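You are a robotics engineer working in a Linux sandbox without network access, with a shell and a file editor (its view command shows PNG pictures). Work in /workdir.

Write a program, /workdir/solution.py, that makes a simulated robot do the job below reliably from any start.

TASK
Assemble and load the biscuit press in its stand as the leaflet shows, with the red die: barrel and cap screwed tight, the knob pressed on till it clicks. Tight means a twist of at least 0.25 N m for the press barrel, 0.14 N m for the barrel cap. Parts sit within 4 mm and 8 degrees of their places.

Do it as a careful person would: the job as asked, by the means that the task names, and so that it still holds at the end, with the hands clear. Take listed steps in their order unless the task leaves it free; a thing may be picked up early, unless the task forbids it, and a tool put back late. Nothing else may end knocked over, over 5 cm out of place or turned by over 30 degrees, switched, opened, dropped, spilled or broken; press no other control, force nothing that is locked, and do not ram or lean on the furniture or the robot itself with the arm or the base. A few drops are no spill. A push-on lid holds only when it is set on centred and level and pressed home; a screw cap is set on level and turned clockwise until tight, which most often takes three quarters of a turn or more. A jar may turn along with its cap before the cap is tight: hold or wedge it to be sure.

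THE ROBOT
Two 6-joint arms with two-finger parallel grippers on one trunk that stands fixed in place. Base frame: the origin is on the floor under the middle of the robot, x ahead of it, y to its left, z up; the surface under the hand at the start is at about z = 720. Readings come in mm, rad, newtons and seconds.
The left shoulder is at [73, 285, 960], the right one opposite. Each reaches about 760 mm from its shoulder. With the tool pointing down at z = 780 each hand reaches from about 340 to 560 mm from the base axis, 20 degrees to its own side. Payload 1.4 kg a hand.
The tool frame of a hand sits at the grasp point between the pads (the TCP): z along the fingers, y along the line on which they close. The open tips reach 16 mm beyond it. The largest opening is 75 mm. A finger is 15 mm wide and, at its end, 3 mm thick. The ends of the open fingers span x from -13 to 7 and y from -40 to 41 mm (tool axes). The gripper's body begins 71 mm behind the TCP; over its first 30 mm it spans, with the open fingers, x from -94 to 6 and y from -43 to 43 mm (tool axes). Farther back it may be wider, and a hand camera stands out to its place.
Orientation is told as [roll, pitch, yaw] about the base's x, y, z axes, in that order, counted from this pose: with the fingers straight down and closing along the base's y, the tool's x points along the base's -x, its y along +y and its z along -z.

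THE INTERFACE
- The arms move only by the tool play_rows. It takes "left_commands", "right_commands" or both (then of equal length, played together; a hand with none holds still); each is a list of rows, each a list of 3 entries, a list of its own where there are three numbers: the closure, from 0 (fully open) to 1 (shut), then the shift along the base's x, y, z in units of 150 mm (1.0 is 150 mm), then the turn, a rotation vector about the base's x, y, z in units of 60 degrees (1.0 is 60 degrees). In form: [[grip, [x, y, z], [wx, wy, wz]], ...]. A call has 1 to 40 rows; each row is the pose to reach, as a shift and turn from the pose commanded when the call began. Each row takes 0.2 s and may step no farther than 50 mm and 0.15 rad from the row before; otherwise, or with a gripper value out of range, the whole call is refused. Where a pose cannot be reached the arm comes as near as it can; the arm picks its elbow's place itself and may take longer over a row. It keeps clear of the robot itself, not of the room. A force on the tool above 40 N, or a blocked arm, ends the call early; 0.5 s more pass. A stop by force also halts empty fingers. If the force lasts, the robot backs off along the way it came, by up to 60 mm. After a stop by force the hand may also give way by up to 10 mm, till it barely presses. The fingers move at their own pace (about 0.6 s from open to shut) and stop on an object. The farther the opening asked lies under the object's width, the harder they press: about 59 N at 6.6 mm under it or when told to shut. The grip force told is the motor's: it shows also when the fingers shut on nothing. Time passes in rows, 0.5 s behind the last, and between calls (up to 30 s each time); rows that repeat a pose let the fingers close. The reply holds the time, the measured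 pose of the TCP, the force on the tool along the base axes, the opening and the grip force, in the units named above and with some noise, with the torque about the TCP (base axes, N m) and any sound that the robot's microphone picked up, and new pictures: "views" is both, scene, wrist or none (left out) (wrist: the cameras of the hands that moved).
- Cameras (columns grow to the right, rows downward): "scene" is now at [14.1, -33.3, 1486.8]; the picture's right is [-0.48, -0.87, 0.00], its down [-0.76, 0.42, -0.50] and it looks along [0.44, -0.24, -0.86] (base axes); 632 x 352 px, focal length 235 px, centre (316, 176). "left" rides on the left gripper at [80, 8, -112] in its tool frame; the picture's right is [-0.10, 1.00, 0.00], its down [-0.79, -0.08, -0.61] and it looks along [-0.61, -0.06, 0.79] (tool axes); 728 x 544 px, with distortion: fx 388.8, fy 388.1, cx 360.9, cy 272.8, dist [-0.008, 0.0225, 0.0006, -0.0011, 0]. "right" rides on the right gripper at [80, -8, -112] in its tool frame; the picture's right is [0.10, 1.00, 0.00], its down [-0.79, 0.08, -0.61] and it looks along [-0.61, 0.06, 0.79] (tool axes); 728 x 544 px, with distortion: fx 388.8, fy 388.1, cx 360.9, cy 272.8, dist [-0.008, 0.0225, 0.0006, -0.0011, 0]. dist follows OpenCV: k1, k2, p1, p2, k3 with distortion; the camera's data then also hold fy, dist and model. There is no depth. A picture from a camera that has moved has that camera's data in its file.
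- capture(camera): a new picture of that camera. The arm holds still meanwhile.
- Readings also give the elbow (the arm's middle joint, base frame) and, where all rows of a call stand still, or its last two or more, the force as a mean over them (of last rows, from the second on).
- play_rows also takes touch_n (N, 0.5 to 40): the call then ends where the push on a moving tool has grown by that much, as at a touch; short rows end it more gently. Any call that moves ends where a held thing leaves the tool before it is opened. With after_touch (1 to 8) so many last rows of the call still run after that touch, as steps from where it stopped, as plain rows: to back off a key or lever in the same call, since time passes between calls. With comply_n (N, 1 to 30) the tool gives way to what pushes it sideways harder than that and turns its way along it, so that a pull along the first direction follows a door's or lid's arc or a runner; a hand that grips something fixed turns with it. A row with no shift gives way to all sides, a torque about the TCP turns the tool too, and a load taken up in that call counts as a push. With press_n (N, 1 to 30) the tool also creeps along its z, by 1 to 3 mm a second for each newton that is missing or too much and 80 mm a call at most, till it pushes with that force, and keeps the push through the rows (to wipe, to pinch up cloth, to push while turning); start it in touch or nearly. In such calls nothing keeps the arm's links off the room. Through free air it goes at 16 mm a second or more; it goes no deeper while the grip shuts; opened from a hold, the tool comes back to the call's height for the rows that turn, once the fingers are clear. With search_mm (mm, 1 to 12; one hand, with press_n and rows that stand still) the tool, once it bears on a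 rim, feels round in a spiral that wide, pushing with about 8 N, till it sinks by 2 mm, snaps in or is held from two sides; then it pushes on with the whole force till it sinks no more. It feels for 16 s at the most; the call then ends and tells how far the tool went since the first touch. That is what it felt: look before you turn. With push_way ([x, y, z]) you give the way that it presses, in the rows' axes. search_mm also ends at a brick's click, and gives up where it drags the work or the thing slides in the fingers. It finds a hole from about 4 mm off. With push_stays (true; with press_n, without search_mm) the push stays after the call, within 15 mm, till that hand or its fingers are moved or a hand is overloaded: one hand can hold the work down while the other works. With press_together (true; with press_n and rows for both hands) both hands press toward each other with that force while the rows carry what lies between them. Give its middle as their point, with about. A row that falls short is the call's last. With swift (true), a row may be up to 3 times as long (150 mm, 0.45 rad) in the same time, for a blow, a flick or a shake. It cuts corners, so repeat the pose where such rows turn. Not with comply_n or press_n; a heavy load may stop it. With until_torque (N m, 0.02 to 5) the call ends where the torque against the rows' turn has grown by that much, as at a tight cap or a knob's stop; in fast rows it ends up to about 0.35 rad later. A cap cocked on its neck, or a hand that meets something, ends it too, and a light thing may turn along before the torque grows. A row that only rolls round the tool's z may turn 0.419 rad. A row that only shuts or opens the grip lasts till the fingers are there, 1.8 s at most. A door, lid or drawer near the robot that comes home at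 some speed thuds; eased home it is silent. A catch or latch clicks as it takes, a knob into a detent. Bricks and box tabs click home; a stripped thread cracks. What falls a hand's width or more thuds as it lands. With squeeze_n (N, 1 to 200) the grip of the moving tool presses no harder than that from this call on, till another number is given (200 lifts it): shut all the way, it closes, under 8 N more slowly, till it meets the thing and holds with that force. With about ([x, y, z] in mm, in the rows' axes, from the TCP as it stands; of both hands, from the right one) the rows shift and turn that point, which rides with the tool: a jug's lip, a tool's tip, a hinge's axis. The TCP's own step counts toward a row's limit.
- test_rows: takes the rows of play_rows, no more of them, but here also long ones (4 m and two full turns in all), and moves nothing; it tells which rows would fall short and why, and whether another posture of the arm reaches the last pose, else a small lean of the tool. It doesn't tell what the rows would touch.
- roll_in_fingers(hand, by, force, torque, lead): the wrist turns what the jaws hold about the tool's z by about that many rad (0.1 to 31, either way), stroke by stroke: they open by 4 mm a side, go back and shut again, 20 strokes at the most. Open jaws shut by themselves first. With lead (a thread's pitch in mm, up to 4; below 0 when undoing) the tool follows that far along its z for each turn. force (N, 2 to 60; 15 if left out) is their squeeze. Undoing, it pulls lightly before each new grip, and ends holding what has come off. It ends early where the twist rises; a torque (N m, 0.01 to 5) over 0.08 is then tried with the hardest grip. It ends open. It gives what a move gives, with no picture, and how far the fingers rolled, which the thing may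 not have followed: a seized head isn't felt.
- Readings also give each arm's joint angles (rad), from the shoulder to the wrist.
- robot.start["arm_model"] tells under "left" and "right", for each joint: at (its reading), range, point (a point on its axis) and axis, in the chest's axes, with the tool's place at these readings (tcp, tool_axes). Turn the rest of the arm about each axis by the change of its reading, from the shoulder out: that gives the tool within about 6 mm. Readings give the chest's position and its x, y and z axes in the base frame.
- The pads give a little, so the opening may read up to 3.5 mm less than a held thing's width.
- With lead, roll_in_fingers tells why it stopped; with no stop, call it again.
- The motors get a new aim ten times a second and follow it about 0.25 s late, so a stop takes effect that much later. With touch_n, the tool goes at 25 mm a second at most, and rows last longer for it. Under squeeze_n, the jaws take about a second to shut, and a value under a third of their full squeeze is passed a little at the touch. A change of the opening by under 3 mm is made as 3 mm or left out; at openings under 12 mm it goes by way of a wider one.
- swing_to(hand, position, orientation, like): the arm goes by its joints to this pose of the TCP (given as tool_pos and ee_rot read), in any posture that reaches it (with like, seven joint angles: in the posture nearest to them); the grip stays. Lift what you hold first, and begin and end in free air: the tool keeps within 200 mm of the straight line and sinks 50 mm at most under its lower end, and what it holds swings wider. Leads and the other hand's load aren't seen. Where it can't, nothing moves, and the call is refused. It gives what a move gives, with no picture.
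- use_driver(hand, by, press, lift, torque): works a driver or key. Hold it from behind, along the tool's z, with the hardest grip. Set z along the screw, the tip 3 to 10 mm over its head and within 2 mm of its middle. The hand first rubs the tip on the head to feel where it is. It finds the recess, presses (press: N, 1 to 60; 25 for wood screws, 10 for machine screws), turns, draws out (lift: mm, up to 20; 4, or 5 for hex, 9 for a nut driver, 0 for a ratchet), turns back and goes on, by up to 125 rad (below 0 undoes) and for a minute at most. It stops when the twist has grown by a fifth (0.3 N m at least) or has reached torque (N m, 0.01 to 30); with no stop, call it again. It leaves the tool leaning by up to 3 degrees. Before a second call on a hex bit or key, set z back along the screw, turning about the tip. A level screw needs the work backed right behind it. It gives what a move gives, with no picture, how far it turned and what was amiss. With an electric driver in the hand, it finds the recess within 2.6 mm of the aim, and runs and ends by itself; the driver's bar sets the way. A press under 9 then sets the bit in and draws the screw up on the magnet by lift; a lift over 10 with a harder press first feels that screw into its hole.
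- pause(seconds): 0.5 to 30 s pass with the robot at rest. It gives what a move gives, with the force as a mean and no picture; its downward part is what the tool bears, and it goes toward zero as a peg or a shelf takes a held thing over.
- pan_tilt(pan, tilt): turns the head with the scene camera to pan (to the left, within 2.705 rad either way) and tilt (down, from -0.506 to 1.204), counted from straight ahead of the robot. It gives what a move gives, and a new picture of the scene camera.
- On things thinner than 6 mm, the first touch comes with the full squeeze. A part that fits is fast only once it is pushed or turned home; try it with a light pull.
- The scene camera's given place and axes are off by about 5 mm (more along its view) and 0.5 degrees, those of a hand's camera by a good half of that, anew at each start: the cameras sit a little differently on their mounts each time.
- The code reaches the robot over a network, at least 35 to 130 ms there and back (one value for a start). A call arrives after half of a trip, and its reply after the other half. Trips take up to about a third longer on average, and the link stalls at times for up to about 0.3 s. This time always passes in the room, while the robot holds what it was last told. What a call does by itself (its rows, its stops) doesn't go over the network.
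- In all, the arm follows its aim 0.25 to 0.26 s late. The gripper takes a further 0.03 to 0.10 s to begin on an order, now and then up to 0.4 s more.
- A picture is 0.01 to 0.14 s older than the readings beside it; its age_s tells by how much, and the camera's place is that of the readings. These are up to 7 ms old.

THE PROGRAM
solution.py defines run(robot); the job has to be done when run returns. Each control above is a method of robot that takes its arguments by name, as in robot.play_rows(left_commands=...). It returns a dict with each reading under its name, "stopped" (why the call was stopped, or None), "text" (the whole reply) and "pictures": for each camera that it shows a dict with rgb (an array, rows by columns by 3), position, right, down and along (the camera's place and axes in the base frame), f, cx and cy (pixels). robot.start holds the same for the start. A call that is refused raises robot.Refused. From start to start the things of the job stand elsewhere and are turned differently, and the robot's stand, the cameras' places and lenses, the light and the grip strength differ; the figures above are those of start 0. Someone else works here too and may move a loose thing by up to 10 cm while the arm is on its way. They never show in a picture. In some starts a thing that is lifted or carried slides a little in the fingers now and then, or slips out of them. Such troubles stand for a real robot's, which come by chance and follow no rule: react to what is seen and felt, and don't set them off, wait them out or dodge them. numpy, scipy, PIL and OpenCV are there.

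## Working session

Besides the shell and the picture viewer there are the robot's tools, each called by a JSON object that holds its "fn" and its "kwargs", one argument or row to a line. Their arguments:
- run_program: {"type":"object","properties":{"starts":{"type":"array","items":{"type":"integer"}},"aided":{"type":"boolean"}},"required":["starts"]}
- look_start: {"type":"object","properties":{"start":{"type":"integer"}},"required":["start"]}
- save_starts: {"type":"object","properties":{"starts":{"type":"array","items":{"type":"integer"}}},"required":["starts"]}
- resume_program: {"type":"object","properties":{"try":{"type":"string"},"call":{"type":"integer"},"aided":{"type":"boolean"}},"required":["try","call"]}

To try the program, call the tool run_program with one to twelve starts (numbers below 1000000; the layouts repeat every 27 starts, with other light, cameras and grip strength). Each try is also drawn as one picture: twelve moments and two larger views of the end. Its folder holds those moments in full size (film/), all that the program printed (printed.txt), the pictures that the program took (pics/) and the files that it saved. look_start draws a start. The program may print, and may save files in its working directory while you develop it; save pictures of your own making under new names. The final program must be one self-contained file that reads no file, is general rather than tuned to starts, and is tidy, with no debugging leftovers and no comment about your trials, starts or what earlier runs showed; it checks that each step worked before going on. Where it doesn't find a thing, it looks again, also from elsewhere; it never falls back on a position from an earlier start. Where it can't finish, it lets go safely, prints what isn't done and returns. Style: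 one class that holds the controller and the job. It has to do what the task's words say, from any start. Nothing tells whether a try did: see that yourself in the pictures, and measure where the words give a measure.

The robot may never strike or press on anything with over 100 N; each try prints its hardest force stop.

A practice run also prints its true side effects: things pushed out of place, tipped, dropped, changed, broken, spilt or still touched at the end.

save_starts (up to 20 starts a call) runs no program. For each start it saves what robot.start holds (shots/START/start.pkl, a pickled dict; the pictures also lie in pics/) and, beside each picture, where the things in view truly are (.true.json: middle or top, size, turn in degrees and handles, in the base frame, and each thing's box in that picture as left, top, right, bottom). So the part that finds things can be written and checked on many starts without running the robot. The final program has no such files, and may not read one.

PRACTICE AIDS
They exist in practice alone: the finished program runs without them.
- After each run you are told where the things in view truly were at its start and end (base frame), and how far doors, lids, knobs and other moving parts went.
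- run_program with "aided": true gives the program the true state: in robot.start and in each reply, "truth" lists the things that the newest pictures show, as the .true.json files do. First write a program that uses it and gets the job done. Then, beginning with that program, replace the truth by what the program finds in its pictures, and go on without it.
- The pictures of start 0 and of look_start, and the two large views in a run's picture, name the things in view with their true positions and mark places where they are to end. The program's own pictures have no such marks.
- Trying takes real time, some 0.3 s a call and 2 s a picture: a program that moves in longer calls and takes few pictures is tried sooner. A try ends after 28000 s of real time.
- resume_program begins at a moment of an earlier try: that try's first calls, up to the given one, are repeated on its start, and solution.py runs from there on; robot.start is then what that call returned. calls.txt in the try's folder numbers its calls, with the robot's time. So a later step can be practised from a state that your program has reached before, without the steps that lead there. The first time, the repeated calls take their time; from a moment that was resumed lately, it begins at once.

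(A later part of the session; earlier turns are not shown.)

View /workdir/runs/057_start178/film.png

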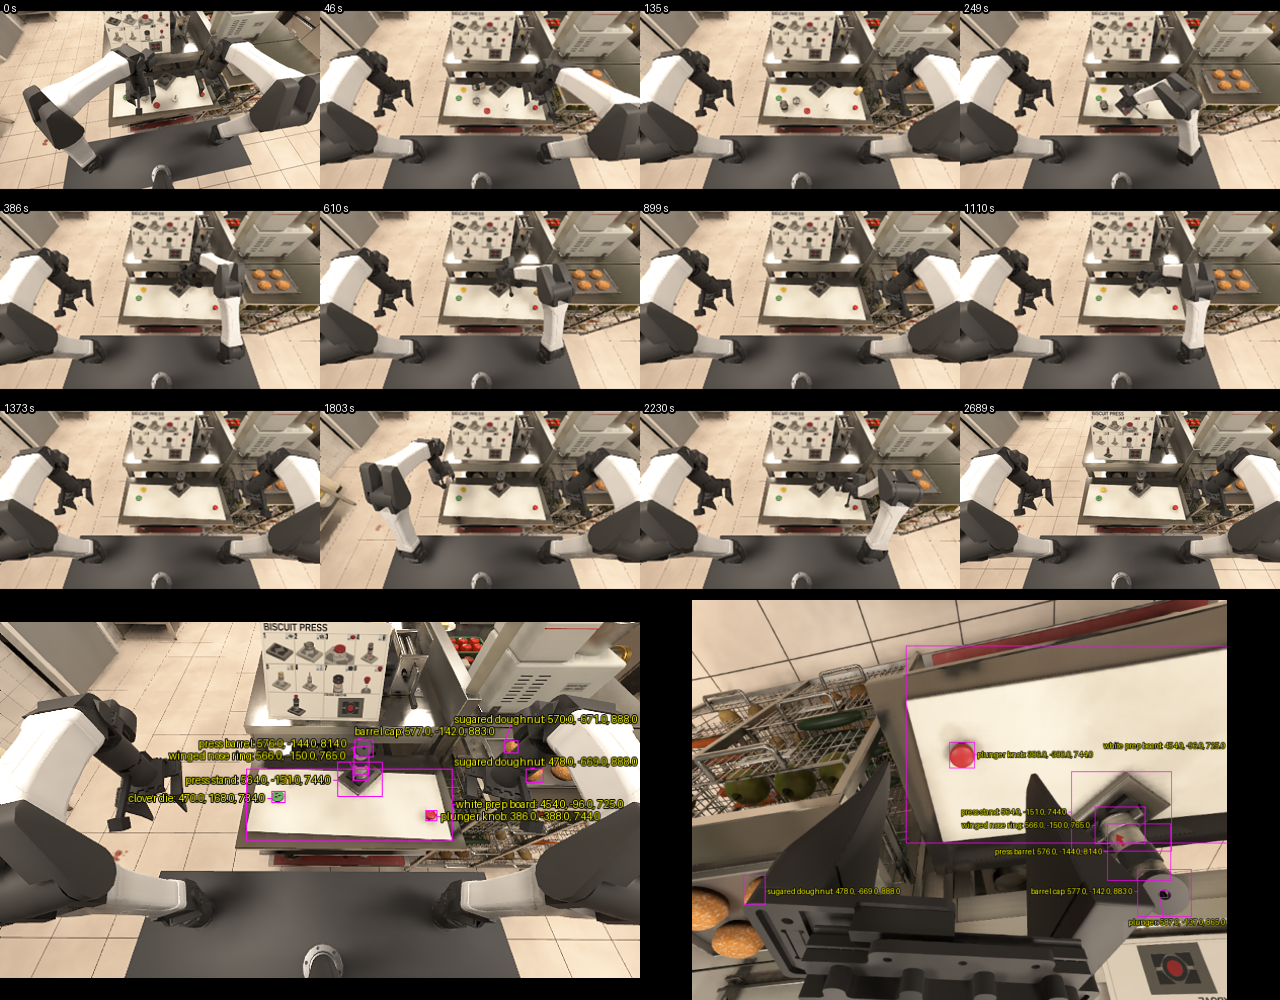

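```bash
cd /workdir; sed -n 690,1250p solution.py
```

```text
def grid(*axes):
    return np.stack(np.meshgrid(*axes, indexing="ij"), -1).reshape(-1, len(axes))


# ---------------------------------------------------------------- the robot and its job

LINK_DOUBT = [spread(2, 0.35 + 1.1 * axis) for axis in JOINT_AXES]
GOOD_SUPPORT = 0.35       # share of a model's edges that a picture must show to confirm a pose
FOUND_SUPPORT = 0.40      # the same for a thing that is searched for
SURE_SUPPORT = 0.55       # the same where one or two pictures have to do
SIGHT_LINE = np.array([-0.36, 0, 0.93])     # from a hand's camera past its fingertips
FLOOR_BONUS = 10.0        # well-known flat surfaces may be approached this much closer
PAD = np.array([-1.0, 0, 11])               # the spot of the finger pads that meets a part's axis
TIP = np.array([-1.0, 0, 16])
TIP_CORNERS = np.array([(5.5, 16.0), (-8.2, 15.0)]) - PAD[::2]
TOP_TILTS = np.arange(-60, 76, 7.5) * DEG
SIDE_TILTS = np.array([-135, -112, -90, -75, -60, -45, 45, 60, 75, 90, 112, 135, 180]) * DEG
GRASP_TURNS = np.arange(0, 360, 15) * DEG
BACK_OFF = 60.0
HOVER = 30.0
STROKE_STEP = 5 * DEG
RELAY_COST = 3.0          # for putting a part down on its way and taking it anew
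TURNOVER_COST = 6.0       # for each quarter turn that brings a part upright
AWKWARD = 14.0            # a plan that costs more is hardly feasible
LEEWAY = np.r_[4, 0, 5, np.array([15, 4, 15]) * DEG]        # how far off a makeshift grasp may be
ATTEMPTS = 30
PITCH = 3.0
ROLL = 48.0               # how far the lying barrel may roll by itself
RAISED = 86.5             # height of the plunger in the barrel while the knob is pressed on
BRACE_PAD = np.array([-1.0, 0, 13])         # the spot of the pads that meets its rod meanwhile
BRACE_REACH = 740.0                         # from the shoulder
BRACE_TILTS = np.array([85, 81]) * DEG
RUN_UP = 8.0                                # before the fingertips meet what they push
LONGEST_PUSH = 140.0
JUMP = 30.0                                 # how far a pushed thing may lurch once the soft arm has freed it
PECKS = np.vstack([np.zeros((3, 3)), rings((1.0, 0), count=6)[[0, 3, 1, 4, 2, 5]], rings((2.0, 0), count=6)])
DIE_PLAY = 2.5                              # how far off centre the die can be in the mouth of the ring
DIE_DEPTH = 22.0                            # let go any higher, it could tip on the rim and jam
RUBS = (1.5, 2.5, 3.5)                      # radii of the circles in which a part feels for an opening
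SHAKE = np.array([0.4, 0.7, -0.6, 0.6, 0.6, 0.6]) * DEG
SHAKE_FADE = np.array([1, -0.85, 0.7, -0.6, 0.5, -0.4, 0.3, -0.2, 0])

# The leaflet's steps. Heights are those of the part's foot over the foot of its base: where it
# could meet a rim (entries), where it is let go (release), where it then lies (rest) and where it
# ends (seat). On the part, the fingertips reach down to tip, and from the side they take it at one
# of its middles. Gripped with its squeeze (N), it is as wide as its width.
JOB = {
    "ring": Record(base="stand", entries=[28], release=15, rest=16, seat=16,
                   tip=13.5, middles=[12], squeeze=60, width=57),
    "die": Record(base="ring", entries=[24.3], release=19, rest=5, seat=5,
                  tip=5, middles=[4.5], squeeze=20, width=46.5),
    "barrel": Record(base="ring", entries=[24.3], release=18, rest=20.5, seat=12.5,
                     tip=48, middles=[60, 30, 88], squeeze=60, width=52),
    "dough": Record(base="barrel", entries=[100], release=46, rest=0, seat=0,
                    tip=60, middles=[35], squeeze=3, width=36),
    "plunger": Record(base="barrel", entries=[100], release=70, rest=70, seat=70,
                      tip=46, middles=[40, 46], squeeze=40, width=9),
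    "cap": Record(base="barrel", entries=[120, 100], release=93, rest=95.5, seat=88,
                  tip=4, middles=[9.5], squeeze=40, width=57),
    "knob": Record(base="plunger", entries=[66.3], release=55, rest=54, seat=54,
                   tip=13, middles=[20], squeeze=60, width=34.5),
}
TIGHT = {"barrel": 0.25, "cap": 0.14}       # N m
TWIST_MARGIN = 0.22                         # N m, for the joints' friction in the readings
DROPPED = ("die", "dough")                  # the same either way up, and let go above their places


def grasps(name):
    """Tool poses in a part's frame. Rows: from above at each tilt, then from the side and below;
    columns: turns about the part's axis."""
    part = JOB[name]
    drops = (np.c_[np.sin(TOP_TILTS), np.cos(TOP_TILTS)] @ TIP_CORNERS.T).max(1)
    tilts, heights = np.vstack([np.c_[TOP_TILTS, part.tip + drops], grid(SIDE_TILTS, part.middles)]).T
    tilted = slide(Z, heights) @ spin(Y, -tilts) @ FINGERS_DOWN @ pose(-PAD)
    return spin(Z, GRASP_TURNS) @ tilted[:, None]


def cheapest(hand, frame, holds, costs, spots):
    """The plan that takes a part at this pose with the cheapest of these grasps."""
    grasp = holds.reshape(-1, 4, 4)[costs.argmin()].copy()
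    return Record(hand=hand, frame=frame, grasp=grasp, cost=costs.min(), spots=spots)


def parking(hand):
    return pose((275, 370 * SIDE[hand], 1005), Z * 0.3 * SIDE[hand]) @ FINGERS_DOWN


def open_width(name):
    return min(75, JOB[name].width + 25)


def resting_turns(name, rest, yaws):
    """Poses of a thing, centred on the origin, whose axis leans by rest; lying, the ring rolls onto a wing."""
    rolls = (60, -60) if name == "ring" and rest % 180 else (0,)
    return [spin(Z, yaw * DEG) @ spin(Y, -rest * DEG) @ spin(Z, roll * DEG) @ pose(-MODELS[name].centre)
            for yaw, roll in product(yaws, rolls)]


def precarious(name, frame):
    """Whether a short roll would take a part off the board from this pose in the board's frame."""
    ends = carry(frame, MODELS[name].centre[None]) + np.outer((-ROLL, ROLL), np.cross(frame[:3, 2], Z))
    return (abs(ends[:, :2]) > BOARD_HALF).any()


def grip_doubt(frame, shift, turn):
    """Covariance of a part at this pose in the tool: it can slide and turn between the pads."""
    local = adjoint(inv(frame) @ pose(PAD))
    own = spread(0.01, (0.01, 0.01, 0.5 * turn))
    return local @ spread((shift, 0.4, shift), (0.6, turn, 0.6)) @ local.T + own


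class BiscuitPress:
    """Sees, plans and moves, and with that does the job."""

    def __init__(self, robot):
        self.robot = robot
        self.reply = robot.start
        self.joints = {hand: backward(hand, self.reading(hand)) for hand in SIDE}
        self.play = dict.fromkeys(SIDE, 0.0)
        self.droop = {hand: np.zeros(6) for hand in SIDE}
        self.command = {hand: self.reading(hand) for hand in SIDE}
        self.opening = {hand: robot.start[hand + "_gripper_width"] for hand in SIDE}
        self.adrift = set()         # hands whose commanded pose is known only roughly
        self.lost = set()           # things that are not where they were last seen
        self.slack = 0.0            # how much closer than usual the hands may come to other things
        self.clicked = False        # whether the knob has been heard to click
        self.twists = {}            # the twists that the screwed parts have stood
        self.bracing = None         # the hand that lies on the cap
        self.sounds = []
        self.tried = []             # tool poses at which parts have been gone for or a hand was stopped
        self.setbacks = 0           # stops since a part was last taken
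        self.origin = None          # where that part lay
        self.blocked = []           # places at which a part could not be put down
        self.home = None            # where the stand and the board were before they were pushed
        self.phantoms = {name: [] for name in MODELS}       # poses at which things did not prove to be
        self.misses = dict.fromkeys(MODELS, 0)      # pictures in a row that lacked a loose thing
        links = [*range(6), "tool", "jitter", "camera"]
        names = [*product(SIDE, links), "scene", *MODELS]
        self.slots = {name: slice(6 * i, 6 * i + 6) for i, name in enumerate(names)}
        self.cov = np.zeros((6 * len(names), 6 * len(names)))
        self.frames, self.parents = {}, {}
        for hand in SIDE:
            for j in range(6):
                self.believe((hand, j), pose(), LINK_DOUBT[j])
            self.believe((hand, "tool"), pose(), spread(0.7, 0.2))
            self.believe((hand, "jitter"), pose(), spread(0.2, 0.04))
            mount = inv(self.reading(hand)) @ camera_pose(robot.start["pictures"][hand])
            self.believe((hand, "camera"), mount, spread((2, 2, 4), 0.2), hand)

    # ------------------------------------------------------------ the filter

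    def believe(self, name, frame, cov, parent=None):
        """Start a frame afresh at this pose in its parent."""
        slot = self.slots[name]
        self.frames[name], self.parents[name] = frame, parent
        self.lost.discard(name)
        self.misses[name] = 0
        self.cov[slot, :] = self.cov[:, slot] = 0
        self.cov[slot, slot] = cov

    def loosen(self, name, cov):
        self.cov[self.slots[name], self.slots[name]] += cov

    def doubt_arm(self, hand):
        """Let the next pictures calibrate an arm anew."""
        for j in range(6):
            self.loosen((hand, j), 0.3 * LINK_DOUBT[j])

    def attach(self, name, parent, cov):
        """Let a thing ride with another parent from where it is now."""
        self.believe(name, inv(self.world(parent)) @ self.world(name), cov, parent)

    def things(self):
        """The things whose places are known."""
        known = self.frames.keys() - self.lost
        return [name for name in MODELS if name in known and self.parents[name] in (None, *SIDE, *known)]

    def held(self, hand):
        return next((name for name in self.things() if self.parents[name] == hand), None)

    def true_arm(self, hand, joints):
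        """Bent joint angles, joint frames and tool pose of the real arm at these readings."""
        bent = joints + sag(hand, joints)
        bent[..., 0] += self.play[hand]
        frames = joint_frames(hand, bent, [self.frames[hand, j] for j in range(6)])
        return bent, frames, frames[-1] @ TOOL @ self.frames[hand, "tool"] @ self.frames[hand, "jitter"]

    def aim(self, hand, tool):
        """The joint readings at which the real tool has this pose."""
        joints = backward(hand, tool)
        for _ in range(3):
            joints = backward(hand, tool @ inv(self.true_arm(hand, joints)[2]) @ forward(hand, joints))
        return joints

    def chain(self, name):
        """The world pose of a frame or hand, and the filter's frames it hangs on with theirs."""
        if name in SIDE:
            bent, frames, tool = self.true_arm(name, self.joints[name])
            links = [((name, j), frames[j] @ spin(JOINT_AXES[j], -bent[j] - JOINT_ZEROS[j])) for j in range(6)]
            return tool, links + [((name, "tool"), tool), ((name, "jitter"), tool)]
        base, links = self.chain(self.parents[name]) if self.parents[name] else (pose(), [])
        frame = base @ self.frames[name]
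        return frame, links + [(name, frame)]

    def world(self, name):
        return self.chain(name)[0]

    def relative(self, camera, name):
        """A thing's pose in a camera's frame, and how it changes with the filter's state."""
        (eye, eye_links), (frame, links) = self.chain(camera), self.chain(name)
        slope = np.zeros((6, len(self.cov)))
        for sign, group in ((1, links), (-1, eye_links)):
            for link, link_frame in group:
                slope[:, self.slots[link]] += sign * adjoint(inv(frame) @ link_frame)
        return inv(eye) @ frame, slope

    def measure(self, view, name, shape=None):
        """Fit a thing in the newest picture; a convincing fit corrects all that it depends on."""
        shape = shape or MODELS[name]
        if name == "dough" and self.parents[name] in SIDE:
            shape = squeezed(shape, self.frames[name][1, :3], self.reply[self.parents[name] + "_gripper_width"] + 0.5)
        guess, slope = self.relative(view.camera, name)
        cov = slope @ self.cov @ slope.T + spread(0.12, 0.12 / shape.size / DEG)
        result = fit(view, shape, guess, cov, self.occluders(view.camera, name))
        if result is None:
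            return None
        result.good = result.support > GOOD_SUPPORT and result.surprise < 40
        if result.good:
            gain = self.cov @ solve(cov, slope).T
            for _ in range(2):
                step = gain @ twist(inv(self.relative(view.camera, name)[0]) @ result.frame)
                for link, frame in self.frames.items():
                    self.frames[link] = frame @ nudge(step[self.slots[link]])
            self.cov -= gain @ (cov - result.cov) @ gain.T
            self.cov = (self.cov + self.cov.T) / 2
        view.seen[name] = result
        return result

    def occluders(self, camera, name):
        """The other things and the other hand, with their poses in the frame of a hand's camera."""
        solids = [(MODELS[other], self.world(other)) for other in self.things() if other not in (name, "board")]
        other, back = other_hand(camera[0]), inv(self.world(camera))
        solids.append((hand_model(round(self.reply[other + "_gripper_width"])), self.world(other)))
        return [(shape, back @ frame) for shape, frame in solids if name not in SIDE]

    def study(self, hand, picture, fingers=False):
        """Take a hand camera's picture into the filter."""
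        view = make_view(picture)
        view.camera = (hand, "camera")
        width = self.reply[hand + "_gripper_width"]
        swing = adjoint(inv(self.world(hand)) @ pose(shoulder(hand)))[:, 5] * 0.6 * SHOULDER_PLAY
        jitter = spread(0.4, 0.15) if self.held(hand) else spread(0.2, 0.04)
        jitter += spread(10, 1.2) * stretch(self.joints[hand]) ** 4
        self.believe((hand, "jitter"), pose(), jitter + np.outer(swing, swing))
        if fingers:
            self.measure(view, hand, finger_model(width))
        mount = self.frames[hand, "camera"]
        for piece in finger_hulls(width):
            cover(view, view.free, carry(inv(mount), piece))
        view.ahead, view.flow = mount[0] - (0, 0, 0, 10), None
        for name in sorted(self.things(), key=lambda name: (name != "stand", name != "board")):
            if self.parents[name] not in SIDE or self.parents[name] == hand:
                result = self.measure(view, name)
                if result and self.parents[name] == "board" and (result.good or result.support < 0.2):
                    self.misses[name] = 0 if result.good else self.misses[name] + 1
        board, slope = self.relative(view.camera, "board")
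        view.eye, view.doubt = inv(board), slope @ self.cov @ slope.T
        return view

    def reading(self, hand):
        turn = Rotation.from_euler("xyz", self.reply[hand + "_ee_rot"]).as_rotvec()
        return pose(self.reply[hand + "_tool_pos"], turn) @ FINGERS_DOWN

    def note(self, reply):
        """Take in the robot's reply."""
        self.reply = reply
< truncated lines 277-313 >
...s(len(spots))])
            for half, top in ((STAND_HALF, 16), (BLOCKS_HALF, 28)):
                height[(abs(local[:, :2]) < half).all(1)] = top
        return height

    def resting_groups(self, name, rest):
        """Candidate poses on the board, beside it and leaning over its edge, as (turn, positions)."""
        shape = MODELS[name]
        spots = grid(np.arange(-430, 420, 5.0), np.arange(-195, 240, 5.0), [0])
        if name in ("ring", "cap") and rest % 180:      # on edge, they would roll off anywhere else
            spots = spots[(abs(spots[:, :2]) < BOARD_HALF - 25).all(1)]
        ground = self.ground(spots, name)
        keyed = np.arange(0, 180, 15 if name == "ring" else 8) if shape.planes else [0]
        for turn in resting_turns(name, rest, range(0, 360, 12) if rest % 180 else keyed):
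            yield turn, spots + np.outer(ground - carry(turn, shape.skin)[:, 2].min(), Z)
            for outward in (X, -X, Y, -Y) if name != "stand" else ():
                beyond = spots @ outward - abs(outward[:2]) @ BOARD_HALF
                tipped = spin(np.cross(Z, outward), (10 if rest % 180 else 20) * DEG) @ turn
                height = TABLE_TOP - BOARD_TOP - carry(tipped, shape.skin)[:, 2].min()
                yield tipped, spots[(beyond > -4) & (beyond < 28)] + height * Z

    def propped_groups(self, name):
        """Candidate poses on and round the stand, each tilted so that the thing lies lowest."""
        shape = MODELS[name]
        spots = grid(*(np.arange(-half, half, 5.0) for half in STAND_HALF + shape.size), [0])
        spots = carry(self.frames["stand"], spots)
        relief = self.ground(grid(*2 * [np.arange(-600.0, 600)], [0]), name).reshape(1200, -1).T.astype(np.float32)
        for yaw in range(0, 360, 12):
            turns = np.array([resting_turns(name, tilt, [yaw])[0] for tilt in range(0, 181, 10)])
            heights = [(sample(relief, (spots[:, None] + skin)[..., :2] + 600) - skin[:, 2]).max(1)
                       for skin in carry(turns, shape.skin)]
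            for turn, before, height, after in zip(turns[1:], heights, heights[1:], heights[2:]):
                yield turn, (spots + np.outer(height, Z))[(height < before) & (height < after)]

    def resting_doubt(self, name, frame, shift, yaw):
        """Covariance of a thing at rest: free to slide and turn, and to tip unless it lies flat."""
        shape = MODELS[name]
        skin, centre = carry(frame, shape.skin), carry(frame, shape.centre[None])
        gaps = skin[:, 2].min() - self.ground((skin + centre) / 2, name)
        flat = abs(gaps).max() < 1.5 and abs(lean(frame) / DEG - shape.rests).min() < 3.6
        rise, tip = (3, 7) if not flat and name != "stand" else (0.2, 0.15) if abs(frame[2, 2]) > 0.9 else (0.5, 1)
        local = adjoint(inv(frame) @ pose(centre[0]))
        return local @ spread((shift, shift, rise), (tip, tip, yaw)) @ local.T

    def verify(self, name, frame, views):
        """Refine a candidate pose over the views, nearest first; gives its support and the pose."""
        others = [(MODELS[other], inv(self.world("board")) @ self.world(other))
                  for other in self.things() if other not in (name, "board") and self.parents[other] not in SIDE]
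        views = [view for view in views if in_view(view, carry(inv(view.eye) @ frame, MODELS[name].centre[None])[0], 0)]
        cov, support, evidence = self.resting_doubt(name, frame, 4, 6), 0.0, 25.0
        for view in sorted(views, key=lambda view: norm(view.eye[:3, 3] - frame[:3, 3]))[:5]:
            back, local = inv(view.eye), adjoint(inv(frame))
            doubt = cov + 2 * local @ view.doubt @ local.T + spread(0.5, 0.5)
            result = fit(view, MODELS[name], back @ frame, doubt, [(shape, back @ at) for shape, at in others])
            if result:
                weight = result.count * ramp(result.share, 0.15, 0.45) * (300 / norm(result.frame[:3, 3])) ** 2
                support += weight * result.support * ramp(result.surprise, 60, 15)
                evidence += weight
            if result and result.support > GOOD_SUPPORT:
                gain = solve(doubt, cov).T
                frame = frame @ nudge(gain @ twist(inv(back @ frame) @ result.frame))
                cov = cov - gain @ (doubt - result.cov) @ gain.T
        centre = carry(frame, MODELS[name].centre[None])
        clash = any(distance(shape, carry(inv(at), centre))[0] < (0 if shape is MODELS["stand"] else 12)
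                    for shape, at in others)
        return (0.0 if clash else support / evidence), frame

    def likeliest(self, name, candidates):
        """The best of (support, pose) pairs.

        A pose counts less off the board, upset, leaning as it cannot rest by itself, or where it proved wrong.
        """
        weighed = [(0.0, None)]
        for support, frame in candidates:
            centre = carry(frame, MODELS[name].centre[None])[0]
            beyond = ramp((abs(centre[:2]) - BOARD_HALF).max(), 0, 25)
            leans = abs(lean(frame) / DEG - MODELS[name].rests)
            propped = self.ground(carry(frame, MODELS[name].skin), name).max() > 0
            doubt = 0.12 * beyond + 0.12 * (leans[0] > 35) + 0.3 * ramp(leans.min(), 24, 34) * (not propped)
            weighed.append((support * (1 - doubt - 0.15 * bool(self.disproved(name, frame))), frame))
        return max(weighed, key=lambda pair: pair[0])

    def disproved(self, name, frame):
        """How often a thing has been believed at about this place in vain."""
        return sum(norm((frame - other)[:3, 3]) < 30 for other in self.phantoms[name])

    def disbelieve(self, name):
        self.phantoms[name].append(self.frames[name])
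        self.lost.add(name)

    def find(self, name, views, needed=FOUND_SUPPORT):
        """Search these views for a loose thing, and take it into the filter if it is there."""
        shape, masks = MODELS[name], [view.free.copy() for view in views]
        for (view, free), other in product(zip(views, masks), self.things()):
            if other not in (name, "board", "stand") and self.parents[other] not in SIDE:
                frame = inv(self.world("board") @ view.eye) @ self.world(other)
                cover(view, free, carry(frame, MODELS[other].skin))
        best, found = 0.0, None
        searches = [self.resting_groups(name, rest) for rest in shape.rests]
        for groups in searches + [self.propped_groups(name)] * (name in JOB):
            guesses = shortlist(shape, views, masks, groups)
            support, frame = self.likeliest(name, [self.verify(name, guess, views) for guess in guesses])
            if support > 0.6 * max(best, needed):
                rival = self.likeliest(name, self.rivals(name, frame, views))
                best, found = max((best, found), (support, frame), rival, key=lambda pair: pair[0])
            if best > SURE_SUPPORT + 0.1:
                break
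        if best > needed:
            self.believe(name, found, self.resting_doubt(name, found, 5, 5), "board")
        return best > needed

    def rivals(self, name, frame, views):
        """The lookalikes of a pose, as verify gives them."""
        return [self.verify(name, guess, views) for guess in frame @ MODELS[name].lookalikes]

    def mistaken(self, view, name):
        """Whether a lookalike of a loose thing's pose fits a picture better; it is then believed instead."""
        sight = (inv(self.frames[name]) @ view.eye)[:3, 3] - MODELS[name].centre
        steepness = abs(sight[2]) / norm(sight)
        if self.parents[name] != "board" or name == "barrel" and steepness > 0.9 or name == "cap" and steepness < 0.4:
            return False
        own = self.verify(name, self.frames[name], [view])[0]
        support, frame = max(self.rivals(name, self.frames[name], [view]), key=lambda pair: pair[0], default=(0, None))
        if support > own + 0.05:
            self.believe(name, frame, self.resting_doubt(name, frame, 3, 3), "board")
        return support > own + 0.05

    def look(self, hand, fingers=False):
        reply = self.send(hand, self.command[hand][None], views="wrist")
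        return self.study(hand, reply["pictures"][hand], fingers)

    def look_at(self, hand, target, reach=330, roll=0.0, fingers=False):
        """Look at a point from about this far off, with the hand rolled about this much; None if it can't."""
        swings, tilts, rolls, reaches = grid(np.array([-30, 0, 30]) * DEG, np.arange(0, 61, 10) * DEG,
                                             roll + np.array([-40, 0, 40]) * DEG, reach * np.r_[0.8, 1, 1.3, 1.7]).T
        heading = np.arctan2(*(target - shoulder(hand))[1::-1])
        tools = (pose(target) @ spin(Z, heading + swings) @ spin(Y, -tilts) @ spin(Z, rolls) @ FINGERS_DOWN
                 @ pose(-self.frames[hand, "camera"][:3, 3] - np.outer(reaches, SIGHT_LINE)))
        cost = (self.strain(hand, tools, self.opening[hand], 35) + abs(swings) + abs(tilts - 10 * DEG)
                + abs(rolls - roll) + 2 * abs(np.log(reaches / reach)))
        if not np.isfinite(cost.min()):
            return None
        try:
            self.travel(hand, tools[cost.argmin()])
        except InterruptedError as stop:
            if "out of reach" not in str(stop):
                raise
            return None
        return self.look(hand, fingers)

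    def sweep(self, hand, roll=0.0, across=-50.0):
        """Views of the half of the board on this hand's side."""
        self.park(other_hand(hand))
        spots = carry(self.world("board"), grid(-SIDE[hand] * np.r_[50, 190, 330], [across], [0]))
        return [view for spot in spots if (view := self.look_at(hand, spot, 360, roll))]

    def survey(self):
        """Calibrate both hands on the stand and find all the parts."""
        for hand in SIDE:
            self.park(hand)
        self.find_board()
        views = []
        for hand in SIDE:
            self.park(other_hand(hand))
            for roll in (0.6, -0.6):
                views.append(self.look_at(hand, self.world("stand")[:3, 3], 300, roll, fingers=True))
            views += self.sweep(hand)
        for name in MODELS:
            if name not in self.frames:
                self.find(name, list(filter(None, views)))
        return True

    def locate(self, name):
        """Find a thing anew: round its last place first, then all over the board; False if it is nowhere."""
        print(f"Looking for the {name} again.")
        last = self.world(name if name in self.frames else "board")[:3, 3] * (1, 1, 0) + BOARD_TOP * Z
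        self.lost.add(name)
        for hand in SIDE:
            self.lift(hand, BOARD_TOP + 120 - self.world(hand)[2, 3])
            if not self.held(hand):
                self.opening[hand] = 75
            if name == "stand":
                self.doubt_arm(hand)
        hand = min(SIDE, key=lambda hand: norm(self.world(hand)[:3, 3] - last))
        self.park(other_hand(hand))
        if name in JOB and norm((last - self.world("stand")[:3, 3])[:2]) < 60 and self.due(name):
            height = self.height(name) if self.parents.get(name) == "stand" else JOB[name].rest
            if name != "plunger":       # the others sink to their places by themselves
                height = np.clip(height, JOB[name].seat, JOB[name].rest)
            if self.check_seat(hand, name, height):
                return True
        views = [self.look_at(hand, last, 330, roll) for roll in (0.6, -0.6)]
        for needed, sweep in ((SURE_SUPPORT, None), (FOUND_SUPPORT + 0.05, (0, -50)),
                              (FOUND_SUPPORT, (0.6, 60)), (FOUND_SUPPORT - 0.07, (-0.6, -110))):
            if sweep:
                views += [view for hand in SIDE for view in self.sweep(hand, *sweep)]
            self.lost |= {other for other in self.things() if self.misses[other] > 1 and other != "stand"}
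            if self.find(name, list(filter(None, views)), needed):
                return True
        self.frames.pop(name, None)
        self.parents.pop(name, None)
        self.lost.discard(name)
        return False

    def refresh(self, *needed):
        """Find the needed things if they are lost; with free hands, also any other that has left its place."""
        for name in (*needed, *MODELS):
            gone = name in self.lost or name in self.frames and self.misses[name] > 1
            if name in needed and name not in self.things() or gone and not any(map(self.held, SIDE)):
                if not self.locate(name) and name in needed:
                    raise RuntimeError(f"the {name} was not found")

    # ------------------------------------------------------------ moving

    def clearance(self, hand, joints, width, beside, ignore=()):
        """For each posture: the least gap between the hand, its load and its forearm, and anything else.

        beside gives the posture and the opening of the other hand.
        """
        _, frames, tools = self.true_arm(hand, joints)
        _, far_frames, far_tool = self.true_arm(other_hand(hand), beside[0])
        balls, load = hand_balls(width), self.held(hand)
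        if load and load not in ignore:
            skin = carry(self.frames[load], MODELS[load].skin)
            balls = np.vstack([balls, np.c_[skin, np.zeros(len(skin))]])
        points = np.concatenate([carry(tools, balls[:, :3]), forearm(frames)], 1)
        radii = np.r_[balls[:, 3], np.full(points.shape[1] - len(balls), 40)]
        gaps = eased((points[..., 2] - radii).min(1) - TABLE_TOP, FLOOR_BONUS)
        apart = norm(points[:, radii > 10, None] - forearm(far_frames), axis=-1).min(2) - radii[radii > 10]
        gaps = np.minimum(gaps, apart.min(1) - 60)
        solids = [(MODELS[name], self.world(name), FLOOR_BONUS if name == "board" else self.slack)
                  for name in self.things() if name not in ignore and self.parents[name] not in SIDE]
        solids.append((hand_model(round(beside[1])), far_tool, 0))
        if "board" in self.frames:
            room = self.home.board if self.home else self.world("board")
            solids.append((SURROUNDINGS, room, FLOOR_BONUS + self.slack))
        for shape, frame, bonus in solids:
            near = norm(tools[:, :3, 3] - frame[:3, 3], axis=1) < shape.size + 330
            local = carry(inv(frame), points[near])
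            gaps[near] = np.minimum(gaps[near], eased((distance(shape, local) - radii).min(1), bonus))
        near = points[..., 0].min(1) < 250
        read = carry(forward(hand, joints[near]), balls[:, :3])
        limb = norm(read[:, :, None] - upper_arm(joint_frames(hand, joints[near]))[:, None], axis=-1).min(2) - 32
        own = np.min([distance(TRUNK, read), distance(ARM_FOOT, read - shoulder(hand)), limb], 0)
        gaps[near] = np.minimum(gaps[near], (own - balls[:, 3]).min(1))
        return gaps

    def strain(self, hand, tools, width, wanted, ignore=(), beside=None):
        """Cost of tool poses: it grows near joint limits and obstacles, and is infinite beyond them.
```

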